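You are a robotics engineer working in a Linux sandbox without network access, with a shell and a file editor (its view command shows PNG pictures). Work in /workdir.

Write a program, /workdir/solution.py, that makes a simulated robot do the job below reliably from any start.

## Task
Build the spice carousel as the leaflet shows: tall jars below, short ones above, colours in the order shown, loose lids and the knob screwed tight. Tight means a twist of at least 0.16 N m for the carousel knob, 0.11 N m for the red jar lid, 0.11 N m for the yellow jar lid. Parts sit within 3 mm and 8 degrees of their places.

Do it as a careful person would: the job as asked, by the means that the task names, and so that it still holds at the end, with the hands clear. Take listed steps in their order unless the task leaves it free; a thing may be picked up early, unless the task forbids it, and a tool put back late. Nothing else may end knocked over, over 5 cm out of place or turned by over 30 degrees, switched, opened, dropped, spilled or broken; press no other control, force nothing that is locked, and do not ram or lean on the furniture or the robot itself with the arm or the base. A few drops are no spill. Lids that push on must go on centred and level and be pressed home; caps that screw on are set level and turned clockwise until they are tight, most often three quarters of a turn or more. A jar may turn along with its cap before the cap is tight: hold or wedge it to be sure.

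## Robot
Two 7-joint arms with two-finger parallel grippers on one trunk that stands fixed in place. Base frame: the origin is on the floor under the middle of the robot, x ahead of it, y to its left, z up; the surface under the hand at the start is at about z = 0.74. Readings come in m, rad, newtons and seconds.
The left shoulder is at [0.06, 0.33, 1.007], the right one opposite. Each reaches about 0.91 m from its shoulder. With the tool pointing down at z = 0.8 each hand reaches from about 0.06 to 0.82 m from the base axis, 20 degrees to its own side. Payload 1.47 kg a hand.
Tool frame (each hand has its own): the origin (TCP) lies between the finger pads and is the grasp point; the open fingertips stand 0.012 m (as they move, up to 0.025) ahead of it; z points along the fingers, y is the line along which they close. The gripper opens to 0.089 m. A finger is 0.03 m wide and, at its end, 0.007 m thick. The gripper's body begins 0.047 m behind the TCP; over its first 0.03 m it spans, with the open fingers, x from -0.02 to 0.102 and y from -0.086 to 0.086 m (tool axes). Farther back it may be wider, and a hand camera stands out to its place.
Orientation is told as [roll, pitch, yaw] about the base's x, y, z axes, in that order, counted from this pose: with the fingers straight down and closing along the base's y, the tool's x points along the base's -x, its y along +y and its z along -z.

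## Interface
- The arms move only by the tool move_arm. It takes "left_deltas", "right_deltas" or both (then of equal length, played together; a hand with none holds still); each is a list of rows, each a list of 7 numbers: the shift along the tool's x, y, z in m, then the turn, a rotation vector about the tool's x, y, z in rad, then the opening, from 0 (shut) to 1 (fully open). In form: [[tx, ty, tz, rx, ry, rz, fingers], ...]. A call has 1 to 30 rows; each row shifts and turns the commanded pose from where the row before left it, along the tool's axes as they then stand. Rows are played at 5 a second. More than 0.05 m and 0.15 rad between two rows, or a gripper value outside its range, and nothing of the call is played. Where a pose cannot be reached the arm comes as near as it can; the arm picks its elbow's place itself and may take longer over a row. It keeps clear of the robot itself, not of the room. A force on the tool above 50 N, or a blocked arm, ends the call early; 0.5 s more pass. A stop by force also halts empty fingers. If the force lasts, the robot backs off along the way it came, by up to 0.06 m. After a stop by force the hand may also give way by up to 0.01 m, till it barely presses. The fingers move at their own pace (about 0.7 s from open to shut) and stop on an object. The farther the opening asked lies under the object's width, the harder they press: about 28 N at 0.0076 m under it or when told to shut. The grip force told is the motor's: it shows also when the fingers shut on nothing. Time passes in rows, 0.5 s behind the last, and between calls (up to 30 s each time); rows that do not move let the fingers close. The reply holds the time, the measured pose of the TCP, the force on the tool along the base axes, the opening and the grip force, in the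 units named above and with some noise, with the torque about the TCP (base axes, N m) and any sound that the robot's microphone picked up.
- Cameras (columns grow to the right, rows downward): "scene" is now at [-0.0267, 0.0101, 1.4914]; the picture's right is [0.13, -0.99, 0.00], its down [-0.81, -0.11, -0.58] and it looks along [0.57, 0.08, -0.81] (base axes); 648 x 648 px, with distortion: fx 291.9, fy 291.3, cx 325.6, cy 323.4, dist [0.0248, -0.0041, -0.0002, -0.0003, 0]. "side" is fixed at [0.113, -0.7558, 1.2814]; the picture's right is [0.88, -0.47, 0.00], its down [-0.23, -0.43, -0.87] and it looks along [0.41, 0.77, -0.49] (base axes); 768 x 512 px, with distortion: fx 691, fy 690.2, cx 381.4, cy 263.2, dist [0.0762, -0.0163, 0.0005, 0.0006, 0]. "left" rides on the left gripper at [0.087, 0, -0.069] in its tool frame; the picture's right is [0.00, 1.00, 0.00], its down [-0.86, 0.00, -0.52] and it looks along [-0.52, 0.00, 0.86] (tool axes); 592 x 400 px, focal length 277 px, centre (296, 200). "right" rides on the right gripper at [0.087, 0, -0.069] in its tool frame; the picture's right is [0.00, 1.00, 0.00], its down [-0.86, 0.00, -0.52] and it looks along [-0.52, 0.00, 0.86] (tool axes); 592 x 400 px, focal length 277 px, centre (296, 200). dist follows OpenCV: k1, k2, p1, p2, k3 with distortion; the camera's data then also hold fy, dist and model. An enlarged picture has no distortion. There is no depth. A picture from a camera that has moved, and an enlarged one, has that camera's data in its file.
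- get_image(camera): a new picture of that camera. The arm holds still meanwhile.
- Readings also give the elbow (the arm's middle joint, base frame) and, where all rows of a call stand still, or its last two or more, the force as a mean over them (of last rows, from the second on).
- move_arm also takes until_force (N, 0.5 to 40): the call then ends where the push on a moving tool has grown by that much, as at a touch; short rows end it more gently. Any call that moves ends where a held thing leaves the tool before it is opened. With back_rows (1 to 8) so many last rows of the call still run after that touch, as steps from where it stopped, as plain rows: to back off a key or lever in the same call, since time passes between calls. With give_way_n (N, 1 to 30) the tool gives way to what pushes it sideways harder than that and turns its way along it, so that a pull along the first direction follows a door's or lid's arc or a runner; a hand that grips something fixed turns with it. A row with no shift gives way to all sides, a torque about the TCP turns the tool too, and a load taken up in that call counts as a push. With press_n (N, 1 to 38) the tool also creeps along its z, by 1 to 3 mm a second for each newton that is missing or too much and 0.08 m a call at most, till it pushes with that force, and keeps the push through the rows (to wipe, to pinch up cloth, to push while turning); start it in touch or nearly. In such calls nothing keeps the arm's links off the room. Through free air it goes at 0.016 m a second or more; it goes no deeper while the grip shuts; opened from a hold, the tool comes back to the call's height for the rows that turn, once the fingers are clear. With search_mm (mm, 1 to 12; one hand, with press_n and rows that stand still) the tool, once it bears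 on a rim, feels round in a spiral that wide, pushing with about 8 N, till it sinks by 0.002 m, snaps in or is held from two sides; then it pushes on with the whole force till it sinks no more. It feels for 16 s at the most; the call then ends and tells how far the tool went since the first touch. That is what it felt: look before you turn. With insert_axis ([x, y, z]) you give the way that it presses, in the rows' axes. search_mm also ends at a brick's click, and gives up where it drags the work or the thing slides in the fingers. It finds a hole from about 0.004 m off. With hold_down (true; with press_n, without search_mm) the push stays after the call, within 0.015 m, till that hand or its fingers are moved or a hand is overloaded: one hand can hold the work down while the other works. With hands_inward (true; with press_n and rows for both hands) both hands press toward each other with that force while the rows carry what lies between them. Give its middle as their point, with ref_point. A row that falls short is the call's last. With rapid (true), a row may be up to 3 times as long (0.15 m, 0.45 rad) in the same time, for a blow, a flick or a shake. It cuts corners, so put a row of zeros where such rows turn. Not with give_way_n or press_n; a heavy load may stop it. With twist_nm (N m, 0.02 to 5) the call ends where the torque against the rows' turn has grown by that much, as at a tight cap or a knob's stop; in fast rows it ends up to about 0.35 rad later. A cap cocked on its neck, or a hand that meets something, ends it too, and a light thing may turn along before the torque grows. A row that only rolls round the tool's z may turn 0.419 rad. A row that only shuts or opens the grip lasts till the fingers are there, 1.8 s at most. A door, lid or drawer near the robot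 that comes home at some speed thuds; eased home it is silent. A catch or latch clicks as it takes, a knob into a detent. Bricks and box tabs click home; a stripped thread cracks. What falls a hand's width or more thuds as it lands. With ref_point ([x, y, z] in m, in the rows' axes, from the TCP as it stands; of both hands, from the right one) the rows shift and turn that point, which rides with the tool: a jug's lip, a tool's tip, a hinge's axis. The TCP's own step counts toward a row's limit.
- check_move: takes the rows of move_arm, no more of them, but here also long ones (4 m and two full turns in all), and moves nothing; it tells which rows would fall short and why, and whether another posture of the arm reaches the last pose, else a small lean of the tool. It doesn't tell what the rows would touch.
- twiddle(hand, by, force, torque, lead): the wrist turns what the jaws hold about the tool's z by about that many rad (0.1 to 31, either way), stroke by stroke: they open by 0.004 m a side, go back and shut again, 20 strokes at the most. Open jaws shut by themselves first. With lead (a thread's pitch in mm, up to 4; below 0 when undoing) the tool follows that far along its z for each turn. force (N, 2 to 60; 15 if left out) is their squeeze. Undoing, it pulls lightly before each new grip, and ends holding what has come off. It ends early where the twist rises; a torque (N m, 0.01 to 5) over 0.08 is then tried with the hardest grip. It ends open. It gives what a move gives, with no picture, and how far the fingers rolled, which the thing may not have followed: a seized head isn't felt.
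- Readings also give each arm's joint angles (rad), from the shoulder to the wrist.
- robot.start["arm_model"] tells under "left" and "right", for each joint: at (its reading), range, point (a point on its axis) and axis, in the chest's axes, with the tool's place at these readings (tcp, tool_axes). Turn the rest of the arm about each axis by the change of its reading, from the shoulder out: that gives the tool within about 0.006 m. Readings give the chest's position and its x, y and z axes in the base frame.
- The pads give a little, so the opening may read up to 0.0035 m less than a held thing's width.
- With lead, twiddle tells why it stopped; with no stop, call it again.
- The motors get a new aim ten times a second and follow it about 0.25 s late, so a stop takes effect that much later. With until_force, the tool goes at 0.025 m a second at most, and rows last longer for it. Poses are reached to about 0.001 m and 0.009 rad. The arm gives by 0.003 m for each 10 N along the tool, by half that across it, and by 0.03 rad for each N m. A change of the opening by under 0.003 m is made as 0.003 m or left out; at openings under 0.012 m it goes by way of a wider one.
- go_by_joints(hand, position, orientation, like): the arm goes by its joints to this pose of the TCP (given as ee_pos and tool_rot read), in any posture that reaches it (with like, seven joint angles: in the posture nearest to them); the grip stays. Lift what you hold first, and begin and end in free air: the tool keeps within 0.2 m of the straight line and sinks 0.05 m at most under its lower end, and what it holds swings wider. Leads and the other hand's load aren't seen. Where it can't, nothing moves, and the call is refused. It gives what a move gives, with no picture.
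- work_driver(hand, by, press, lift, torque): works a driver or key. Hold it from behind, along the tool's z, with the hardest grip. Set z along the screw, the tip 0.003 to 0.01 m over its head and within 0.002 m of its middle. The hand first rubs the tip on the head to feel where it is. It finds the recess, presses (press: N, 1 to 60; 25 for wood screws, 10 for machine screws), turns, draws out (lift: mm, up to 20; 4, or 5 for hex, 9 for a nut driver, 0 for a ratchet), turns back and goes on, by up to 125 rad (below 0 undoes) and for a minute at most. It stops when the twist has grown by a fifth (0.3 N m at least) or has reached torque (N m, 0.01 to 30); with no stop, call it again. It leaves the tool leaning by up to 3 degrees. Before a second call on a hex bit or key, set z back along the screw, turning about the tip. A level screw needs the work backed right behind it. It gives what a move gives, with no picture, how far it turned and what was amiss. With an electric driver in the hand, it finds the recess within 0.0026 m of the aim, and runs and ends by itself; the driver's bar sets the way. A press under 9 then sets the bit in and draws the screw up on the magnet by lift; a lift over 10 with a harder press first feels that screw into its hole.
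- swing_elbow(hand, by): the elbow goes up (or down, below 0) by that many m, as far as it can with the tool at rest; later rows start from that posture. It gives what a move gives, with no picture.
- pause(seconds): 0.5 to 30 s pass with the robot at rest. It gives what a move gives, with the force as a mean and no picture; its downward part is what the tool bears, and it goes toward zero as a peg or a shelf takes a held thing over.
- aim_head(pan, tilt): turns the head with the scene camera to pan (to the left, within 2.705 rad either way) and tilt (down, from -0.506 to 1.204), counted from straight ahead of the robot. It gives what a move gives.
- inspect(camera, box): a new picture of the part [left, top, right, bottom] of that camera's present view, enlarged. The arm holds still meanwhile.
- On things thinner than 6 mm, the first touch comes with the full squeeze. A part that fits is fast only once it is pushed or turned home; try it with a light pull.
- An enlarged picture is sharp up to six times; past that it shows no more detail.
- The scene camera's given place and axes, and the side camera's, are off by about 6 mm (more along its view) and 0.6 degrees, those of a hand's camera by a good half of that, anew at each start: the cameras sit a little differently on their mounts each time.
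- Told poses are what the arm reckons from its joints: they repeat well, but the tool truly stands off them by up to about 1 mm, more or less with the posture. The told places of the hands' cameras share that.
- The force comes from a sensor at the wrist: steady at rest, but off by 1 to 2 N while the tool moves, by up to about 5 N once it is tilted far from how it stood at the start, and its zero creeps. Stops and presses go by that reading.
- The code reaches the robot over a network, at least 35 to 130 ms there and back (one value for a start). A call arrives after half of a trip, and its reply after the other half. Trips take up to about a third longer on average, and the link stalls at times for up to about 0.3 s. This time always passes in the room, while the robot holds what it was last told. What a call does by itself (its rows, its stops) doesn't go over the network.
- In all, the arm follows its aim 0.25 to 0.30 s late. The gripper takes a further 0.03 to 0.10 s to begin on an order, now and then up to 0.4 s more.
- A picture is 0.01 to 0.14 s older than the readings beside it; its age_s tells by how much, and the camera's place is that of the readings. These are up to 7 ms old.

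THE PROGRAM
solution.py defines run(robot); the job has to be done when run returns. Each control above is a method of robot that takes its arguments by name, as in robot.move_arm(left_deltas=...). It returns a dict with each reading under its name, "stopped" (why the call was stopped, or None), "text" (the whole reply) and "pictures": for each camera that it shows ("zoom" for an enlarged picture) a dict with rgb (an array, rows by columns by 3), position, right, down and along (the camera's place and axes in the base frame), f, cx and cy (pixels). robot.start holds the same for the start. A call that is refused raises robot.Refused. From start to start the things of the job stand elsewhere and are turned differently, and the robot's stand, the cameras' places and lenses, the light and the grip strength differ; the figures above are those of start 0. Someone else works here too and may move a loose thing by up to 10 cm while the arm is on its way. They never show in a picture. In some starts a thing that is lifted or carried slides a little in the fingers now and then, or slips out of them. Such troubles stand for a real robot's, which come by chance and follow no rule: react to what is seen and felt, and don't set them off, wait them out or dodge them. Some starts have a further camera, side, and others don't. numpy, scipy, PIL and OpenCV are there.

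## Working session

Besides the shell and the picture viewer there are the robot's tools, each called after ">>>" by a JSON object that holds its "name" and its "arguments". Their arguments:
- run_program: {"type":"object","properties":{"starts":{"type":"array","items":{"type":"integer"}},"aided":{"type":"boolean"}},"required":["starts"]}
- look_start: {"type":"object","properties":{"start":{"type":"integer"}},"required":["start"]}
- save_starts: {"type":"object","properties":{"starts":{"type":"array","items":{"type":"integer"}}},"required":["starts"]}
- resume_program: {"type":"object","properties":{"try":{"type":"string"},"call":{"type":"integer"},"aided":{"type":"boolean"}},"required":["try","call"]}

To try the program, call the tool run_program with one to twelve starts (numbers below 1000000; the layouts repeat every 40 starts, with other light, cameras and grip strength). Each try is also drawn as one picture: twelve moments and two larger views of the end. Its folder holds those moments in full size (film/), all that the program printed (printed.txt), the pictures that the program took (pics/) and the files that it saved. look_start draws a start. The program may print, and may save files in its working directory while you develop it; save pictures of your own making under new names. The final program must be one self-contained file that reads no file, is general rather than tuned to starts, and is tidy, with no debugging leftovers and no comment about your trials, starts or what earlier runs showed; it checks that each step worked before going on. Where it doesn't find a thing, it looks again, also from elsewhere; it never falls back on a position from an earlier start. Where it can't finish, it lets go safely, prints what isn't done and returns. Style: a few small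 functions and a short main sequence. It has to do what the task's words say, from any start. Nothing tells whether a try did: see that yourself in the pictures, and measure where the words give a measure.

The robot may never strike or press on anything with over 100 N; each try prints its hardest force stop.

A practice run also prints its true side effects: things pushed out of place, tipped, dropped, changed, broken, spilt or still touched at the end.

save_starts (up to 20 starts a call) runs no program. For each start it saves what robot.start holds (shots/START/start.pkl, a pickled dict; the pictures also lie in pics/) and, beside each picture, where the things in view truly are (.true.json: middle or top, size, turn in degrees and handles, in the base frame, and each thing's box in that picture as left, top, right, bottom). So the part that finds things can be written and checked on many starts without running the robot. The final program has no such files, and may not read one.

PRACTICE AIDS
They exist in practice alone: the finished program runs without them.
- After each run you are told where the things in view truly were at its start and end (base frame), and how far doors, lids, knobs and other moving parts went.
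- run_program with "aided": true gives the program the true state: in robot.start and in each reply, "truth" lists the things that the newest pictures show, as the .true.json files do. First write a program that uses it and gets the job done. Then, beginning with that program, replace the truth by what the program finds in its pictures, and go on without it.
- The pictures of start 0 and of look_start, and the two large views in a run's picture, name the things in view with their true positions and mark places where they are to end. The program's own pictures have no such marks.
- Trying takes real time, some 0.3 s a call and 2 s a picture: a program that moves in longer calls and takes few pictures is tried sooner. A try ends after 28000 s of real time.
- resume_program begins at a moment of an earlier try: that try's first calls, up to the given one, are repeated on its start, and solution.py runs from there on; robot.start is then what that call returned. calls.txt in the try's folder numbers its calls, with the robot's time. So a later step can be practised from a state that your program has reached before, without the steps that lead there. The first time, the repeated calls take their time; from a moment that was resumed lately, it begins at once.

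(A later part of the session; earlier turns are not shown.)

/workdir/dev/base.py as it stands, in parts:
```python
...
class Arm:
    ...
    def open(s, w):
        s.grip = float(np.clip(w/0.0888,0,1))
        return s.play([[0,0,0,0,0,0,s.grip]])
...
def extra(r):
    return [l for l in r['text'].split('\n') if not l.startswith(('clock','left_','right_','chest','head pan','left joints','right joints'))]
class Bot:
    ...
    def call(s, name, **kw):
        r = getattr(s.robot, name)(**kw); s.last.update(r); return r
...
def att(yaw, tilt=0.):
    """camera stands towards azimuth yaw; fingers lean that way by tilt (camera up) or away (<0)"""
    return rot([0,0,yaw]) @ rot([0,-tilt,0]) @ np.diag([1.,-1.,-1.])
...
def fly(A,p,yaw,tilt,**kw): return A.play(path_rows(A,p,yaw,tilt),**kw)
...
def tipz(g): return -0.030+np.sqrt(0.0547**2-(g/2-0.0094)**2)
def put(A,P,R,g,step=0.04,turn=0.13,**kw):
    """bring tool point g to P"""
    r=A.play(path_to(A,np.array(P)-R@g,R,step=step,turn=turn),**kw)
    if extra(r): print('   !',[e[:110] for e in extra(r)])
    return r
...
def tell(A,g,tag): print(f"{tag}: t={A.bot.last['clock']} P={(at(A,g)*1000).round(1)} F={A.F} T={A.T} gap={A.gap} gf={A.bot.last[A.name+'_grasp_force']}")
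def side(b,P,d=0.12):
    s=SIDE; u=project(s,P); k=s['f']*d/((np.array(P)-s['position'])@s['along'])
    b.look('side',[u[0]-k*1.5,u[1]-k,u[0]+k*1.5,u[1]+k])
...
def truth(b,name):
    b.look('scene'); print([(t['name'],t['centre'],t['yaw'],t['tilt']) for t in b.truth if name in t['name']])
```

View /workdir/dev/a.png

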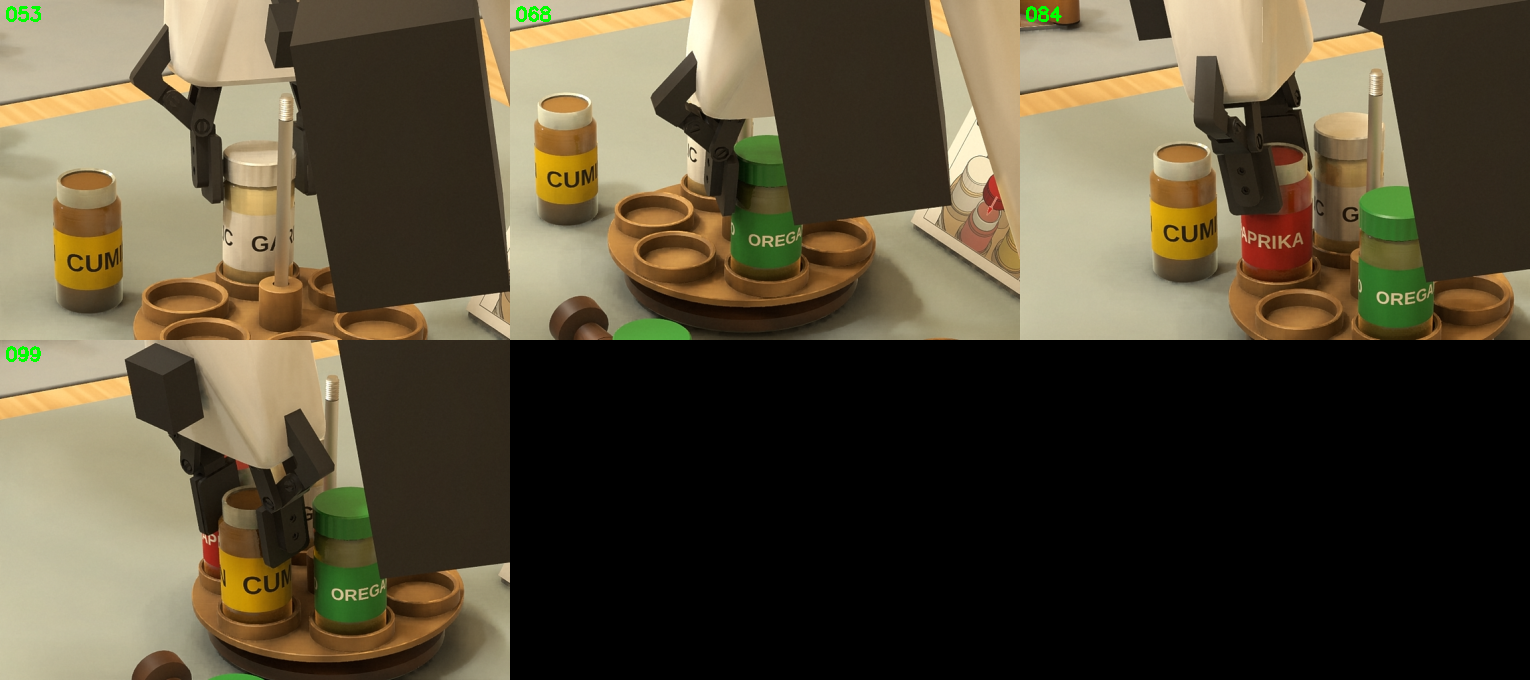

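```bash
cd /workdir && ls && cat dev/base.py && cat dev/e4.py
```

```text
dev
pics
runs
shots
solution.py
start0
import numpy as np, cv2, pickle, time
from scipy.spatial.transform import Rotation as Rot
R0 = np.diag([-1., 1., -1.])
def rot(v): return Rot.from_rotvec(v).as_matrix()
def tool(yaw, tilt=0.):
    """fingers lean forward (towards heading yaw) by tilt, camera on the low side"""
    return rot([0,0,yaw]) @ rot([0,-tilt,0]) @ R0
class Arm:
    def __init__(s, bot, name):
        s.bot, s.name = bot, name
        s.grip = min(1., bot.last[name+'_opening']/0.0888)
    @property
    def p(s): return np.array(s.bot.last[s.name+'_ee_pos'])
    @property
    def R(s): return Rot.from_euler('xyz', s.bot.last[s.name+'_tool_rot']).as_matrix() @ R0
    @property
    def F(s): return np.array(s.bot.last[s.name+'_ft_force'])
    @property
    def T(s): return np.array(s.bot.last[s.name+'_torque'])
    @property
    def gap(s): return s.bot.last[s.name+'_opening']
    def rows(s, p, R, step=0.04, turn=0.14, p0=None, R0_=None):
        p0 = s.p if p0 is None else p0; Ra = s.R if R0_ is None else R0_
        w = Rot.from_matrix(Ra.T @ R).as_rotvec()
        n = max(1, int(np.ceil(max(np.linalg.norm(p-p0)/step, np.linalg.norm(w)/turn))))
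        return [list(map(float,[*((Ra @ rot(w*i/n)).T @ (p-p0)/n), *(w/n), s.grip])) for i in range(n)]
    def play(s, rows, **kw):
        for i in range(0, len(rows), 30):
            r = s.bot.call('move_arm', **{s.name+'_deltas': rows[i:i+30]}, **kw)
            if r['stopped']: break
        return r
    def go(s, p=None, R=None, step=0.04, turn=0.14, **kw):
        p = s.p if p is None else np.array(p, float); R = s.R if R is None else R
        return s.play(s.rows(p, R, step, turn), **kw)
    def open(s, w):
        s.grip = float(np.clip(w/0.0888,0,1))
        return s.play([[0,0,0,0,0,0,s.grip]])
    def show(s, tag=''):
        r=s.bot.last
        print(tag, s.name, 'p',s.p, 'rot',r[s.name+'_tool_rot'], 'F',s.F, 'T',s.T, 'gap',s.gap, 'gf', r[s.name+'_grasp_force'], 'stop:', r.get('stopped'), extra(r))
def extra(r):
    return [l for l in r['text'].split('\n') if not l.startswith(('clock','left_','right_','chest','head pan','left joints','right joints'))]
class Bot:
    def __init__(s, robot):
        s.robot = robot; s.last = dict(robot.start); s.shots=[]
        s.left, s.right = Arm(s,'left'), Arm(s,'right')
    def call(s, name, **kw):
        r = getattr(s.robot, name)(**kw); s.last.update(r); return r
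    def look(s, cam, box=None):
        r = s.robot.get_image(camera=cam) if box is None else s.robot.inspect(camera=cam, box=[int(v) for v in box])
        pic = r['pictures']['zoom' if box is not None else cam]
        s.truth = r.get('truth')
        s.shots.append(dict(pic, cam=cam, box=box, state={k:v for k,v in s.last.items() if k not in('pictures','arm_model','text','truth')}, truth=s.truth))
        return pic
def project(pic, P):
    d = np.asarray(P) - pic['position']
    z = d @ pic['along']
    return np.stack([pic['cx'] + pic['f']*(d @ pic['right'])/z, pic['cy'] + pic['f']*(d @ pic['down'])/z], -1)
def att(yaw, tilt=0.):
    """camera stands towards azimuth yaw; fingers lean that way by tilt (camera up) or away (<0)"""
    return rot([0,0,yaw]) @ rot([0,-tilt,0]) @ np.diag([1.,-1.,-1.])
DOWN=np.diag([1.,-1.,-1.])
def swing_twist(R):
    z=R[:,2]; ax=np.cross([0,0,-1.],z); n=np.linalg.norm(ax)
    sw=ax*(np.arctan2(n,-z[2])/max(n,1e-9)); x=rot(-sw)@R[:,0]
    return sw,np.arctan2(x[1],x[0])
def near(a,ref): return ref+(a-ref+np.pi)%(2*np.pi)-np.pi
def azim(A,p): return np.arctan2(p[1]-(0.33 if A.name=='left' else -0.33),p[0]-0.06)
def path_to(A,p,R,n=None,step=0.04,turn=0.13):
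    p0=A.p; p=np.array(p,float); s0,y0=swing_twist(A.R); s1,y1=swing_twist(R)
    y0=near(y0,azim(A,p0)+A.bot.last[A.name+'_joint angles'][6]*(1 if A.name=='left' else -1)); y1=near(y1,azim(A,p))
    if n is None: n=max(1,int(np.ceil(max(np.linalg.norm(p-p0)/step,np.hypot(y1-y0,np.linalg.norm(s1-s0))/turn))))
    rows=[]; Rp=A.R; pp=p0
    for i in range(1,n+1):
        Q=rot(s0+(s1-s0)*i/n)@rot([0,0,y0+(y1-y0)*i/n])@DOWN; q=p0+(p-p0)*i/n
        rows.append(list(map(float,[*(Rp.T@(q-pp)),*Rot.from_matrix(Rp.T@Q).as_rotvec(),A.grip]))); Rp,pp=Q,q
    return rows
def path_rows(A,p,yaw,tilt,n=None): return path_to(A,p,att(yaw,tilt),n)
def fly(A,p,yaw,tilt,**kw): return A.play(path_rows(A,p,yaw,tilt),**kw)
CAM=np.array([0.0867,0,-0.0688]); CAMR=rot([0,-0.5435,0])@rot([0,0,np.pi/2])
def aim(A,P,dist,yaw,tilt):
    R=att(yaw,tilt); c=np.array(P)-R@CAMR@np.array([0,-0.15,1])*dist
    p=c-R@CAM
    r=fly(A,p,yaw,tilt); 
    if extra(r) or r['stopped']: print(P,yaw,tilt,r['stopped'],extra(r))
    A.bot.call('pause',seconds=0.5)
def zoom(A,P,d):
    c=A.p+A.R@CAM; Rc=A.R@CAMR; q=Rc.T@(np.array(P)-c); u=np.array([296,200])+277*q[:2]/q[2]; s=max(277*d/q[2],34)
    u=np.clip(u,[s*1.48,s],[592-s*1.48,400-s])
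    return A.bot.look(A.name,[u[0]-s*1.48,u[1]-s,u[0]+s*1.48,u[1]+s])
def save(b,name):
    for s in b.shots: s['rgb']=cv2.imencode('.png',s['rgb'])[1]
    pickle.dump(b.shots,open(name,'wb'))
def begin(robot):
    np.set_printoptions(suppress=True,linewidth=170,precision=4)
    b=Bot(robot); L,Rr=b.left,b.right
    L.yaw,L.tilt=-np.pi,0; Rr.yaw,Rr.tilt=np.pi,0
    def both(pl,yl,pr,yr,t,n):
        r=b.call('move_arm',left_deltas=path_rows(L,pl,yl,t,n),right_deltas=path_rows(Rr,pr,yr,t,n))
        if extra(r) or r['stopped']: print(r['stopped'],extra(r))
    both([0.42,0.3,1.06],-2.6,[0.42,-0.3,1.06],2.6,0,10)
    both([0.40,0.55,1.1],0.35,[0.45,-0.25,1.05],0.2,0.5,28)
    return b,L,Rr
def tipz(g): return -0.030+np.sqrt(0.0547**2-(g/2-0.0094)**2)
def put(A,P,R,g,step=0.04,turn=0.13,**kw):
    """bring tool point g to P"""
    r=A.play(path_to(A,np.array(P)-R@g,R,step=step,turn=turn),**kw)
    if extra(r): print('   !',[e[:110] for e in extra(r)])
    return r
def at(A,g): return A.p+A.R@g
def tell(A,g,tag): print(f"{tag}: t={A.bot.last['clock']} P={(at(A,g)*1000).round(1)} F={A.F} T={A.T} gap={A.gap} gf={A.bot.last[A.name+'_grasp_force']}")
def side(b,P,d=0.12):
    s=SIDE; u=project(s,P); k=s['f']*d/((np.array(P)-s['position'])@s['along'])
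    b.look('side',[u[0]-k*1.5,u[1]-k,u[0]+k*1.5,u[1]+k])
SIDE=dict(position=np.array([0.113,-0.7558,1.2814]),right=np.array([0.8834,-0.4686,0]),down=np.array([-0.2305,-0.4345,-0.8707]),along=np.array([0.408,0.7692,-0.4919]),f=691,cx=381,cy=263)
Z=np.array([0,0,1.])
def truth(b,name):
    b.look('scene'); print([(t['name'],t['centre'],t['yaw'],t['tilt']) for t in b.truth if name in t['name']])
def run(robot):
    b,A,B=begin(robot)
    fly(B,[0.3,-0.6,1.1],-0.6,0.2)
    rod=np.array([0.624,0.0885,0.917])
    R=att(-1.3,0.66); g=np.array([-0.012,0,tipz(0.04)-0.003])
    A.grip=0.055/0.0888
    ring=np.array([0.493,0.097,0.7505])
    put(A,ring+0.2*Z,R,g); put(A,ring+0.03*Z,R,g);put(A,ring,R,g,until_force=4)
    A.open(0.02)
    put(A,ring+0.19*Z,R,g); R=att(-0.5,0.66)
    put(A,rod+0.025*Z,R,g); put(A,rod+0.008*Z,R,g); put(A,rod+0.008*Z,R,g)
    put(A,rod-0.02*Z,R,g,until_force=6); tell(A,g,'on')
    put(A,rod-0.131*Z,R,g,until_force=8); tell(A,g,'down')
    A.open(0.055); print(extra(b.last)); 
    P=at(A,g)+0.16*Z
    put(A,P,R,g); put(A,[*P[:2],0.98],R,g); truth(b,'ring')
    hub=np.array([0.725,0.326,0.764]); R=att(0,0.66); g=np.array([-0.012,0,tipz(0.025)-0.003])
    A.grip=0.04/0.0888
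    put(A,hub+0.2*Z,R,g); put(A,hub+0.03*Z,R,g);put(A,hub,R,g,until_force=4); tell(A,g,'hub')
    A.open(0.0); tell(A,g,'grip')
    put(A,hub+0.2*Z,R,g); R=att(-0.4,0.66)
    put(A,rod+0.04*Z,R,g); put(A,rod+0.022*Z,R,g); put(A,rod+0.022*Z,R,g); tell(A,g,'over')
    put(A,rod-0.02*Z,R,g,until_force=8); tell(A,g,'on')
    put(A,rod-0.127*Z,R,g,until_force=8); tell(A,g,'down'); truth(b,'tray')
    A.open(0.04); print(extra(b.last))
    P=at(A,g)+0.16*Z
    put(A,P,R,g); truth(b,'tray')
    t=[t for t in b.truth if 'tray' in t['name']][0]; c=np.array(t['centre']); a0=np.radians(t['yaw']+30)
    pockets=sorted([near(a0+k*np.pi/3,np.pi) for k in range(6)]); print(np.degrees(pockets))
    for name,k in (('garlic',1),('oregano',4),('paprika',2),('cumin',3)):
        J=np.array([t for t in b.truth if name in t['name']][0]['centre']); J[2]=0.746+0.066
        g=np.array([0.005,0,tipz(0.042)-0.010]); A.grip=0.06/0.0888
        R=att(0,0.2)
        put(A,[*J[:2],0.98],R,g); put(A,J+0.04*Z,R,g); put(A,J,R,g); A.open(0.02); tell(A,g,name)
        put(A,[*J[:2],1.0],R,g)
        a=pockets[k]; P=np.array([c[0]+0.058*np.cos(a),c[1]+0.058*np.sin(a),J[2]+0.031]); R=att(a+np.pi,0.2)
        put(A,[*P[:2],1.0],R,g); put(A,P+0.014*Z,R,g); put(A,P+0.014*Z,R,g); tell(A,g,'over')
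        put(A,P-0.003*Z,R,g,until_force=5); tell(A,g,'in')
        A.open(0.048); side(b,P,0.1); put(A,[*P[:2],0.98],R,g); truth(b,name); print([(t['centre'],t['yaw'],t['tilt']) for t in b.truth if 'tray' in t['name']][0])
```

```bash
cd /workdir && cat dev/ef.py && cat dev/last.sh && ls runs && cat dev/ba.py | head -50
```

```text
from ba import *
np.set_printoptions(suppress=True,linewidth=170,precision=3)
class V:
    def __init__(s,shot,x=np.zeros(6),use_tool=False):
        s.shot=shot; s.img=cv2.GaussianBlur(shot['rgb'].astype(np.float32),(0,0),0.7)
        s.f=shot['f']; s.c=np.array([shot['cx'],shot['cy']])-0.5
        st=shot['state']; c=shot['cam']
        s.tp=np.array(st[c+'_ee_pos']); s.tR=Rot.from_euler('xyz',st[c+'_tool_rot']).as_matrix()@R0
        s.p0,s.R0=(s.tp+s.tR@CAM,s.tR@CAMR) if use_tool else (shot['position'],axes(shot))
        s.set(x)
    def set(s,x): s.p=s.p0+s.R0@x[:3]; s.R=s.R0@rot(x[3:6])
    def proj(s,P):
        q=(P-s.p)@s.R; return s.c+s.f*q[...,:2]/q[...,2:]
    def ray(s,u): return np.append((np.array(u)-s.c)/s.f,1)@s.R.T
    def plane(s,u,z): d=s.ray(u); return s.p+d*(z-s.p[2])/d[2]
    def edges(s,P,T,k,sign=None):
        u=s.proj(P); t=s.proj(P+1e-4*T)-u; n=t[:,::-1]*[1,-1]/np.linalg.norm(t,axis=1)[:,None]
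        o=np.arange(-k-1,k+1.01,0.5); m=(u[:,None]+o[None,:,None]*n[:,None]).astype(np.float32)
        I=cv2.remap(s.img,m[...,0],m[...,1],cv2.INTER_CUBIC,borderMode=cv2.BORDER_REPLICATE)
        D=I[:,2:]-I[:,:-2]; g=np.linalg.norm(D,axis=2); o=o[1:-1]
        if sign is not None: g=np.where(sign[:,None]==0,g,np.maximum(sign[:,None]*D.sum(2)/1.7,0))
        pk=(g[:,1:-1]>=g[:,2:])&(g[:,1:-1]>g[:,:-2])
        i=np.argmax(pk*g[:,1:-1]*np.exp(-0.5*(o[1:-1]/k*1.5)**2),axis=1)+1; r=np.arange(len(u))
        a,b,c=g[r,i-1],g[r,i],g[r,i+1]
        d=o[i]+0.25*(a-c)/np.minimum(a-2*b+c,-1e-6)
        w=pk[r,i-1]*np.minimum(b/15,1)*((u>2)&(u<[590,398])).all(1)
        return u+np.clip(d,-k,k)[:,None]*n,n,w
def circle(c,r,n=36,sg=0,a0=0):
    a=a0+np.arange(n)*2*np.pi/n; e=np.c_[np.cos(a),np.sin(a),0*a]
    return np.array(c)+r*e, np.c_[-e[:,1],e[:,0],0*a],sg+0*a
def cat(L): return np.vstack([l[0] for l in L]),np.vstack([l[1] for l in L]),np.concatenate([l[2] for l in L])
def fit(views,model,x,ks,prior=None,cam=True,per=False):
    for k in ks:
        E=[]
        for i,v in enumerate(views):
            if cam: v.set(x[:6])
            m=model(x,v,i); E.append(v.edges(m[0],m[1],k,m[2] if len(m)>2 else None))
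        def res(x):
            out=[]
            for i,(v,(t,n,w)) in enumerate(zip(views,E)):
                if cam: v.set(x[:6])
                out.append(((v.proj(model(x,v,i)[0])-t)*n).sum(1)*w)
            return np.concatenate(out+([prior(x)] if prior else []))
        r=least_squares(res,x,loss='cauchy',f_scale=max(k/4,0.3),x_scale=0.001,max_nfev=8); x=r.x
    w=np.concatenate([e[2] for e in E]); print('med res',np.median(abs(r.fun[:len(w)][w>0.5])).round(3),'n',(w>0.5).sum(),len(w))
    return x
def draw(v,P,sc=1,col=(0,255,0),im=None):
    if im is None: im=cv2.resize(v.shot['rgb'][...,::-1],None,fx=sc,fy=sc,interpolation=cv2.INTER_CUBIC)
    for u in (v.proj(P)+0.5)*sc:
        if 0<=u[0]<im.shape[1] and 0<=u[1]<im.shape[0]: im[int(u[1]),int(u[0])]=col
    return im
#!/bin/bash
# montage of the zoom pictures of the newest run
d=${1:-$(ls -d /workdir/runs/* | tail -1)}
python3 - $d <<'PY'
import sys,glob,cv2,numpy as np
f=sorted(glob.glob(sys.argv[1]+'/pics/*zoom.png'))[-12:]
ims=[cv2.resize(cv2.imread(p),(510,340),interpolation=cv2.INTER_AREA) for p in f]
for im,p in zip(ims,f): cv2.putText(im,p.split('/')[-1][:3],(5,20),0,0.6,(0,255,0),2)
while len(ims)%3: ims.append(ims[0]*0)
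cv2.imwrite('/workdir/dev/a.png',np.vstack([np.hstack(ims[i:i+3]) for i in range(0,len(ims),3)]))
PY
003_start0
004_start0
005_start0
006_start0
007_start0
007_start13
007_start24
007_start3
008_start0
009_start0
010_start0
011_start0
012_start0
013_start0
import sys; sys.path.insert(0,'/workdir/dev')
from base import *
from scipy.optimize import least_squares
import itertools
def load(f):
    S=pickle.load(open(f,'rb'))
    for s in S:
        if s['rgb'].ndim<3: s['rgb']=cv2.imdecode(s['rgb'],1)
    return S
def axes(s): 
    u,_,vt=np.linalg.svd(np.column_stack([s['right'],s['down'],s['along']])); return u@vt
def calibrate(S, verbose=True):
    sift=cv2.SIFT_create(contrastThreshold=0.02,enable_precise_upscale=True)
    F=[]
    for s in S:
        k,d=sift.detectAndCompute(cv2.cvtColor(s['rgb'],cv2.COLOR_RGB2GRAY),None)
        u=np.array([q.pt for q in k])+OFF
        F.append((np.c_[(u-[s['cx'],s['cy']])/s['f'],np.ones(len(u))],d))
    def pose(i,x):
        s=S[i]; c=x[:6] if s['cam']=='left' else x[6:]; A=axes(s)
        return s['position']+A@c[:3], A@rot(c[3:])
    def epi(i,j,a,b,x):
        pi,Ri=pose(i,x); pj,Rj=pose(j,x); u=a@Ri.T; v=b@Rj.T; t=pj-pi
        n1=np.cross(t,u); n2=np.cross(t,v)
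        return 277*(n1*v).sum(1)/np.sqrt(((n1@Rj)[:,:2]**2).sum(1)+((n2@Ri)[:,:2]**2).sum(1))
    M=[]
    for i,j in itertools.combinations(range(len(S)),2):
        if np.linalg.norm(S[i]['position']-S[j]['position'])<0.02: continue
        m=[a for a,b in cv2.BFMatcher().knnMatch(F[i][1],F[j][1],k=2) if a.distance<0.75*b.distance]
        if not m: continue
        a=F[i][0][[q.queryIdx for q in m]]; b=F[j][0][[q.trainIdx for q in m]]
        ok=(abs(epi(i,j,a,b,np.zeros(12)))<12)&(np.linalg.norm(a-b,axis=1)>0.03)
        if ok.sum()>4: M.append((i,j,a[ok],b[ok]))
    x=np.zeros(12)
    for sc in (3,1,0.4):
        r=least_squares(lambda x:np.concatenate([epi(*m,x) for m in M]+[x/0.02]),x,loss='cauchy',f_scale=sc,x_scale=0.01); x=r.x
    if verbose:
        cov=np.linalg.inv(r.jac.T@r.jac)*0.3**2
        print('n',len(r.fun),'med',np.median(abs(r.fun)).round(3),'\n',(x*1000).round(1),'\n',(np.sqrt(np.diag(cov))*1000).round(2))
        print([(m[0],m[1],len(m[2]),round(float(np.median(epi(*m,x))),2)) for m in M])
    return x
OFF=0.5
if __name__=='__main__':
    for st in (0,3,13,24):
        S=[s for s in load(f'/workdir/runs/007_start{st}/survey.pkl') if s['box'] is None]
        calibrate(S)
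```

View /workdir/start0/pics/000_scene.png

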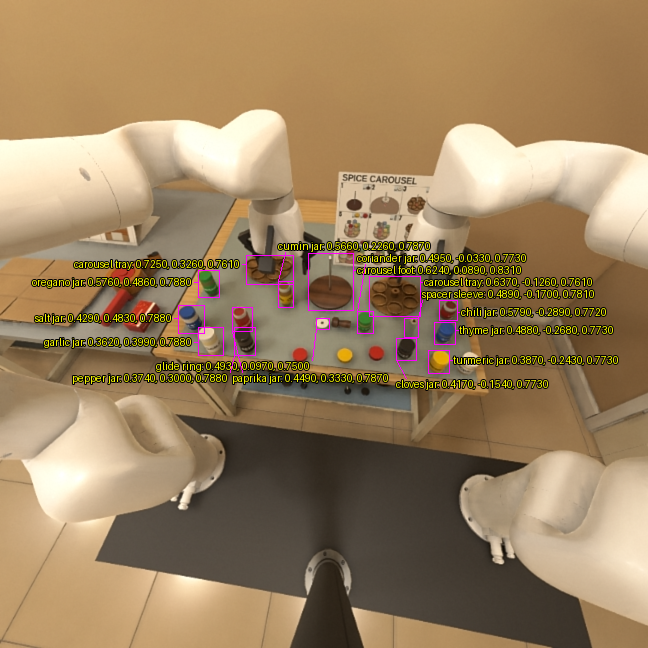

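```bash
cd /workdir && cat runs/013_start0/printed.txt | cut -c1-250; ls runs/013_start0 runs/013_start0/film; tail -5 runs/013_start0/calls.txt; cat shots/0/pics/*scene.true.json | head -c 1500
```

```text
on: t=26.6 P=[623.6  88.2 896.6] F=[ 0.4 -0.2 -0.3] T=[ 0.04  0.03 -0.03] gap=0.0372 gf=27.2
down: t=31.6 P=[624.2  88.5 785.9] F=[ 0.6 -0.6 -0.1] T=[ 0.1   0.08 -0.01] gap=0.0372 gf=27.2
[]
[('glide ring', [0.624, 0.088, 0.768], 36.0, 0)]
hub: t=42.2 P=[725.4 326.  763.7] F=[ 0.3 -0.4  0. ] T=[0.08 0.07 0.01] gap=0.04 gf=0.0
grip: t=43.3 P=[725.6 326.1 763.9] F=[ 0.3 -0.2  0.5] T=[-0.02  0.19 -0.07] gap=0.0232 gf=27.9
over: t=48.8 P=[623.8  88.  939. ] F=[ 0.3  0.  -1. ] T=[ 0.04  0.06 -0.05] gap=0.0232 gf=27.5
   ! ['stopped in row 1 (left hand): the force on the tool changed by as much as was asked; the commanded pose now li']
on: t=50.2 P=[624.1  87.8 932.3] F=[ 0.7 -0.3 -1. ] T=[ 0.07  0.09 -0.04] gap=0.0232 gf=27.6
down: t=56.5 P=[623.4  88.7 791.1] F=[ 1.  -3.  -0.1] T=[-0.01  0.   -0.02] gap=0.0232 gf=28.1
[('carousel tray', [0.624, 0.089, 0.788], 44.0, 2), ('carousel tray', [0.637, -0.126, 0.761], -89.0, 0)]
[]
[('carousel tray', [0.624, 0.089, 0.787], 44.0, 0), ('carousel tray', [0.637, -0.126, 0.761], -89.0, 0)]
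[ 14.  74. 134. 194. 254. 314.]
garlic: t=66.2 P=[361.5 399.2 812.2] F=[ 0.3 -0.5  0.4] T=[0.07 0.06 0.  ] gap=0.0423 gf=27.7
over: t=74.5 P=[639.1 145.5 857.6] F=[ 0.4 -0.6 -0.9] T=[ 0.09  0.05 -0.02] gap=0.0423 gf=28.0
in: t=75.7 P=[641.1 144.3 842. ] F=[-0.5  0.   2.9] T=[-0.07  0.1  -0.03] gap=0.0423 gf=27.5
[('garlic jar', [0.641, 0.145, 0.817], 122.0, 2)]
([0.624, 0.089, 0.788], 43.0, 2)
oregano: t=86.0 P=[575.5 486.  811.7] F=[ 0.1 -1.2  0.4] T=[0.02 0.09 0.  ] gap=0.0423 gf=27.5
over: t=92.7 P=[607.5  32.2 856.1] F=[ 0.2 -0.1 -0.7] T=[-0.02  0.05  0.  ] gap=0.0423 gf=27.9
   ! ['stopped in row 1 (left hand): the force on the tool changed by as much as was asked; the commanded pose now li']
in: t=94.4 P=[607.6  33.3 842.3] F=[ 0.2 -1.   1.3] T=[0.03 0.12 0.02] gap=0.0423 gf=27.5
[('oregano jar', [0.609, 0.035, 0.819], -78.0, 0)]
([0.624, 0.089, 0.787], 45.0, 0)
paprika: t=103.4 P=[449.9 333.2 812.7] F=[ 0.2 -0.5  0.9] T=[0.02 0.08 0.  ] gap=0.0417 gf=27.8
over: t=109.3 P=[584.1 130.7 857.7] F=[ 0.4 -0.2 -0.7] T=[ 0.05  0.07 -0.01] gap=0.0417 gf=27.2
   ! ['stopped in row 1 (left hand): the force on the tool changed by as much as was asked; the commanded pose now li']
in: t=110.9 P=[583.6 130.4 843. ] F=[ 0.7 -0.5  1.3] T=[ 0.04 -0.01  0.01] gap=0.0417 gf=27.4
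[('paprika jar', [0.583, 0.131, 0.817], 37.0, 1)]
([0.624, 0.088, 0.787], 44.0, 1)
cumin: t=119.1 P=[566.5 225.9 811.9] F=[ 0.2 -0.4  0.4] T=[ 0.02  0.05 -0.01] gap=0.0412 gf=27.6
over: t=125.9 P=[568.6  75.6 857.8] F=[ 0.4 -0.2 -0.9] T=[0.04 0.09 0.  ] gap=0.0412 gf=27.9
in: t=127.2 P=[567.8  74.6 841.9] F=[-0.4 -0.3  2.8] T=[0.08 0.03 0.02] gap=0.0412 gf=28.2
[('cumin jar', [0.566, 0.075, 0.816], -66.0, 2)]
([0.624, 0.089, 0.788], 44.0, 2)
runs/013_start0:
calls.txt
film
film.png
pics
printed.txt
solution.py

runs/013_start0/film:
00_0s.png
01_15s.png
02_32s.png
03_40s.png
04_57s.png
05_65s.png
06_77s.png
07_91s.png
08_97s.png
09_108s.png
10_127s.png
11_130s.png
79 127.2 s move_arm
80 128.2 s move_arm
81 128.2 s inspect
82 129.6 s move_arm
83 129.7 s get_image
{"time_s": 0.0, "things": [{"name": "carousel foot", "centre": [0.624, 0.089, 0.831], "size": [0.15, 0.15, 0.171], "yaw": -89.0, "tilt": 0, "foot_top_z": [0.746, 0.917], "box": [308, 253, 353, 310]}, {"name": "glide ring", "centre": [0.493, 0.097, 0.75], "size": [0.04, 0.04, 0.008], "yaw": -4.0, "tilt": 0, "foot_top_z": [0.746, 0.754], "box": [316, 318, 329, 329]}, {"name": "spacer sleeve", "centre": [0.489, -0.17, 0.781], "size": [0.023, 0.023, 0.07], "yaw": -43.0, "tilt": 0, "foot_top_z": [0.746, 0.816], "box": [404, 318, 418, 337]}, {"name": "carousel tray", "centre": [0.725, 0.326, 0.761], "size": [0.17, 0.17, 0.03], "yaw": 62.0, "tilt": 0, "foot_top_z": [0.746, 0.776], "box": [246, 255, 293, 284]}, {"name": "paprika jar", "centre": [0.449, 0.333, 0.787], "size": [0.042, 0.042, 0.082], "yaw": 84.0, "tilt": 0, "foot_top_z": [0.746, 0.828], "box": [232, 307, 252, 331]}, {"name": "cumin jar", "centre": [0.566, 0.226, 0.787], "size": [0.042, 0.042, 0.082], "yaw": -80.0, "tilt": 0, "foot_top_z": [0.746, 0.828], "box":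 [278, 281, 293, 307]}, {"name": "oregano jar", "centre": [0.576, 0.486, 0.788], "size": [0.043, 0.043, 0.084], "yaw": -152.0, "tilt": 0, "foot_top_z": [0.746, 0.83], "box": [198, 270, 219, 297]}, {"name": "salt jar", "centre": [0.429, 0.483, 0.788], "size": [0.043, 0.043, 0.084], "yaw": -24.0, "tilt": 0, "foot_top_z": [0.746, 0.83], "box": [178, 305, 204, 333]}, {"name": "pepper jar", "centre": [0.374, 0.3, 0.788], "size": [0.043, 0.043, 0.084], "yaw": -123.0, "t
```

```bash
cd /workdir && cat >> dev/base.py <<'EOF'
def cont(robot):
    np.set_printoptions(suppress=True,linewidth=170,precision=4)
    b=Bot(robot); 
    if 'left_ee_pos' not in b.last: b.call('pause',seconds=0.5)
    return b,b.left,b.right
EOF
sed -i 's/s.grip = min(1., bot.last\[name+._opening.\]\/0.0888)/s.grip = min(1., bot.last.get(name+"_opening",0.0888)\/0.0888)/' dev/base.py
cat > dev/e5.py <<'EOF'
def run(robot):
    b,A,B=cont(robot)
    fly(B,[0.25,-0.35,1.15],-0.6,0.2)
    lid=np.array([0.3856,0.0144,0.7600]); jar=np.array([0.566,0.075,0.861])
    g=np.array([0,0,tipz(0.043)-0.008]); R=att(-0.6,0); A.grip=0.06/0.0888
    put(A,[*lid[:2],0.98],R,g); put(A,lid+0.03*Z,R,g); put(A,lid,R,g); A.open(0.03); tell(A,g,'lid')
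    put(A,[*lid[:2],0.95],R,g); put(A,[*jar[:2],0.95],R,g); put(A,jar+0.02*Z,R,g); put(A,jar+0.02*Z,R,g); tell(A,g,'over'); side(b,jar,0.06); truth(b,'cumin')
    put(A,jar-0.003*Z,R,g,until_force=4); tell(A,g,'on'); side(b,jar,0.06); truth(b,'cumin'); truth(b,'tray')
    for i in range(3):
        r=b.call('twiddle',hand='left',by=8,torque=0.15,lead=2.0); print(extra(r)); tell(A,g,'tw'); truth(b,'cumin'); truth(b,'tray'); side(b,jar,0.06)
    put(A,jar+0.12*Z,R,g)
EOF
cat dev/base.py dev/e5.py > solution.py
```

```text
(no output)
```

>>> {"name": "resume_program", "arguments": {"try": "013_start0", "call": 83, "aided": true}}

```text
start 0: the program ran to its end; ended at 191 s after 28 calls; force stops 0; side effects: none; picture: runs/014_start0/film.png
truly, at the start (base frame, m): carousel foot middle [0.624, 0.089, 0.831], turned -89.0 degrees; glide ring middle [0.493, 0.097, 0.75], turned -4.0 degrees; spacer sleeve middle [0.489, -0.17, 0.781], turned -43.0 degrees; carousel tray middle [0.725, 0.326, 0.761], turned 62.0 degrees; paprika jar middle [0.449, 0.333, 0.787], turned 84.0 degrees; cumin jar middle [0.566, 0.226, 0.787], turned -80.0 degrees; oregano jar middle [0.576, 0.486, 0.788], turned -152.0 degrees; salt jar middle [0.429, 0.483, 0.788], turned -24.0 degrees; pepper jar middle [0.374, 0.3, 0.788], turned -123.0 degrees; garlic jar middle [0.362, 0.399, 0.788], turned -132.0 degrees; carousel tray middle [0.637, -0.126, 0.761], turned -89.0 degrees; chili jar middle [0.579, -0.289, 0.772], turned -140.0 degrees; turmeric jar middle [0.387, -0.243, 0.773], turned -52.0 degrees; coriander jar middle [0.495, -0.033, 0.773], turned -116.0 degrees; thyme jar middle [0.488, -0.268, 0.773], turned -148.0 degrees; cloves jar middle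 [0.417, -0.154, 0.773], turned 133.0 degrees
truly, at the end (base frame, m): carousel foot middle [0.629, 0.09, 0.831], turned -84.0 degrees; glide ring middle [0.629, 0.09, 0.768], turned 42.0 degrees; spacer sleeve middle [0.489, -0.17, 0.781], turned -43.0 degrees; carousel tray middle [0.629, 0.09, 0.788], turned 53.0 degrees; paprika jar middle [0.581, 0.125, 0.816], turned 45.0 degrees; cumin jar middle [0.575, 0.067, 0.816], turned 154.0 degrees; oregano jar middle [0.62, 0.032, 0.82], turned -68.0 degrees; salt jar middle [0.429, 0.483, 0.788], turned -24.0 degrees; pepper jar middle [0.374, 0.3, 0.788], turned -123.0 degrees; garlic jar middle [0.634, 0.147, 0.82], turned 132.0 degrees; carousel tray middle [0.637, -0.126, 0.761], turned -89.0 degrees; chili jar middle [0.579, -0.289, 0.772], turned -140.0 degrees; turmeric jar middle [0.387, -0.243, 0.773], turned -52.0 degrees; coriander jar middle [0.495, -0.033, 0.773], turned -116.0 degrees; thyme jar middle [0.488, -0.268, 0.773], turned -148.0 degrees; cloves jar middle [0.417, -0.154, 0.773], turned 133.0 degrees
lid: t=137.4 P=[386.1  14.3 759.6] F=[ 0.  -0.4  0.8] T=[0.06 0.01 0.  ] gap=0.0423 gf=28.1
over: t=142.5 P=[566.4  75.4 881.1] F=[ 0.2 -0.5  0.6] T=[0.07 0.03 0.01] gap=0.0423 gf=28.2
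[('cumin jar', [0.566, 0.075, 0.816], -66.0, 2)]
   ! ['stopped in row 1 (left hand): the force on the tool changed by as much as was asked; the commanded pose now li']
on: t=144.4 P=[565.7  74.4 863.8] F=[ 0.4 -0.2  2.1] T=[0.05 0.02 0.01] gap=0.0423 gf=27.9
[('cumin jar', [0.566, 0.075, 0.817], -66.0, 2)]
[('carousel tray', [0.624, 0.089, 0.788], 44.0, 2), ('carousel tray', [0.637, -0.126, 0.761], -89.0, 0)]
['fingers rolled: 4.189', 'strokes: 3', 'stopped: the grip shut on nothing']
tw: t=182.8 P=[566.3  75.  876.6] F=[0.2 0.  0.6] T=[-0.02  0.04  0.01] gap=0.0 gf=20.7
[('cumin jar', [0.575, 0.067, 0.816], 154.0, 3)]
[('carousel tray', [0.629, 0.09, 0.788], 53.0, 3), ('carousel tray', [0.637, -0.126, 0.761], -89.0, 0)]
['fingers rolled: 0.0', 'strokes: 0', 'stopped: the jaws are shut, and hold nothing']
tw: t=185.1 P=[566.3  75.  876.6] F=[0.2 0.1 0.6] T=[-0.02  0.04  0.01] gap=0.0 gf=20.3
[('cumin jar', [0.575, 0.067, 0.816], 154.0, 3)]
[('carousel tray', [0.629, 0.09, 0.788], 53.0, 3), ('carousel tray', [0.637, -0.126, 0.761], -89.0, 0)]
['fingers rolled: 0.0', 'strokes: 0', 'stopped: the jaws are shut, and hold nothing']
tw: t=187.4 P=[566.3  75.  876.6] F=[ 0.2 -0.1  0.5] T=[0.   0.03 0.  ] gap=0.0 gf=20.3
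[('cumin jar', [0.575, 0.067, 0.816], 154.0, 3)]
[('carousel tray', [0.629, 0.09, 0.788], 53.0, 3), ('carousel tray', [0.637, -0.126, 0.761], -89.0, 0)]
```

```bash
cd /workdir && bash dev/last.sh
```

```text
(no output)
```

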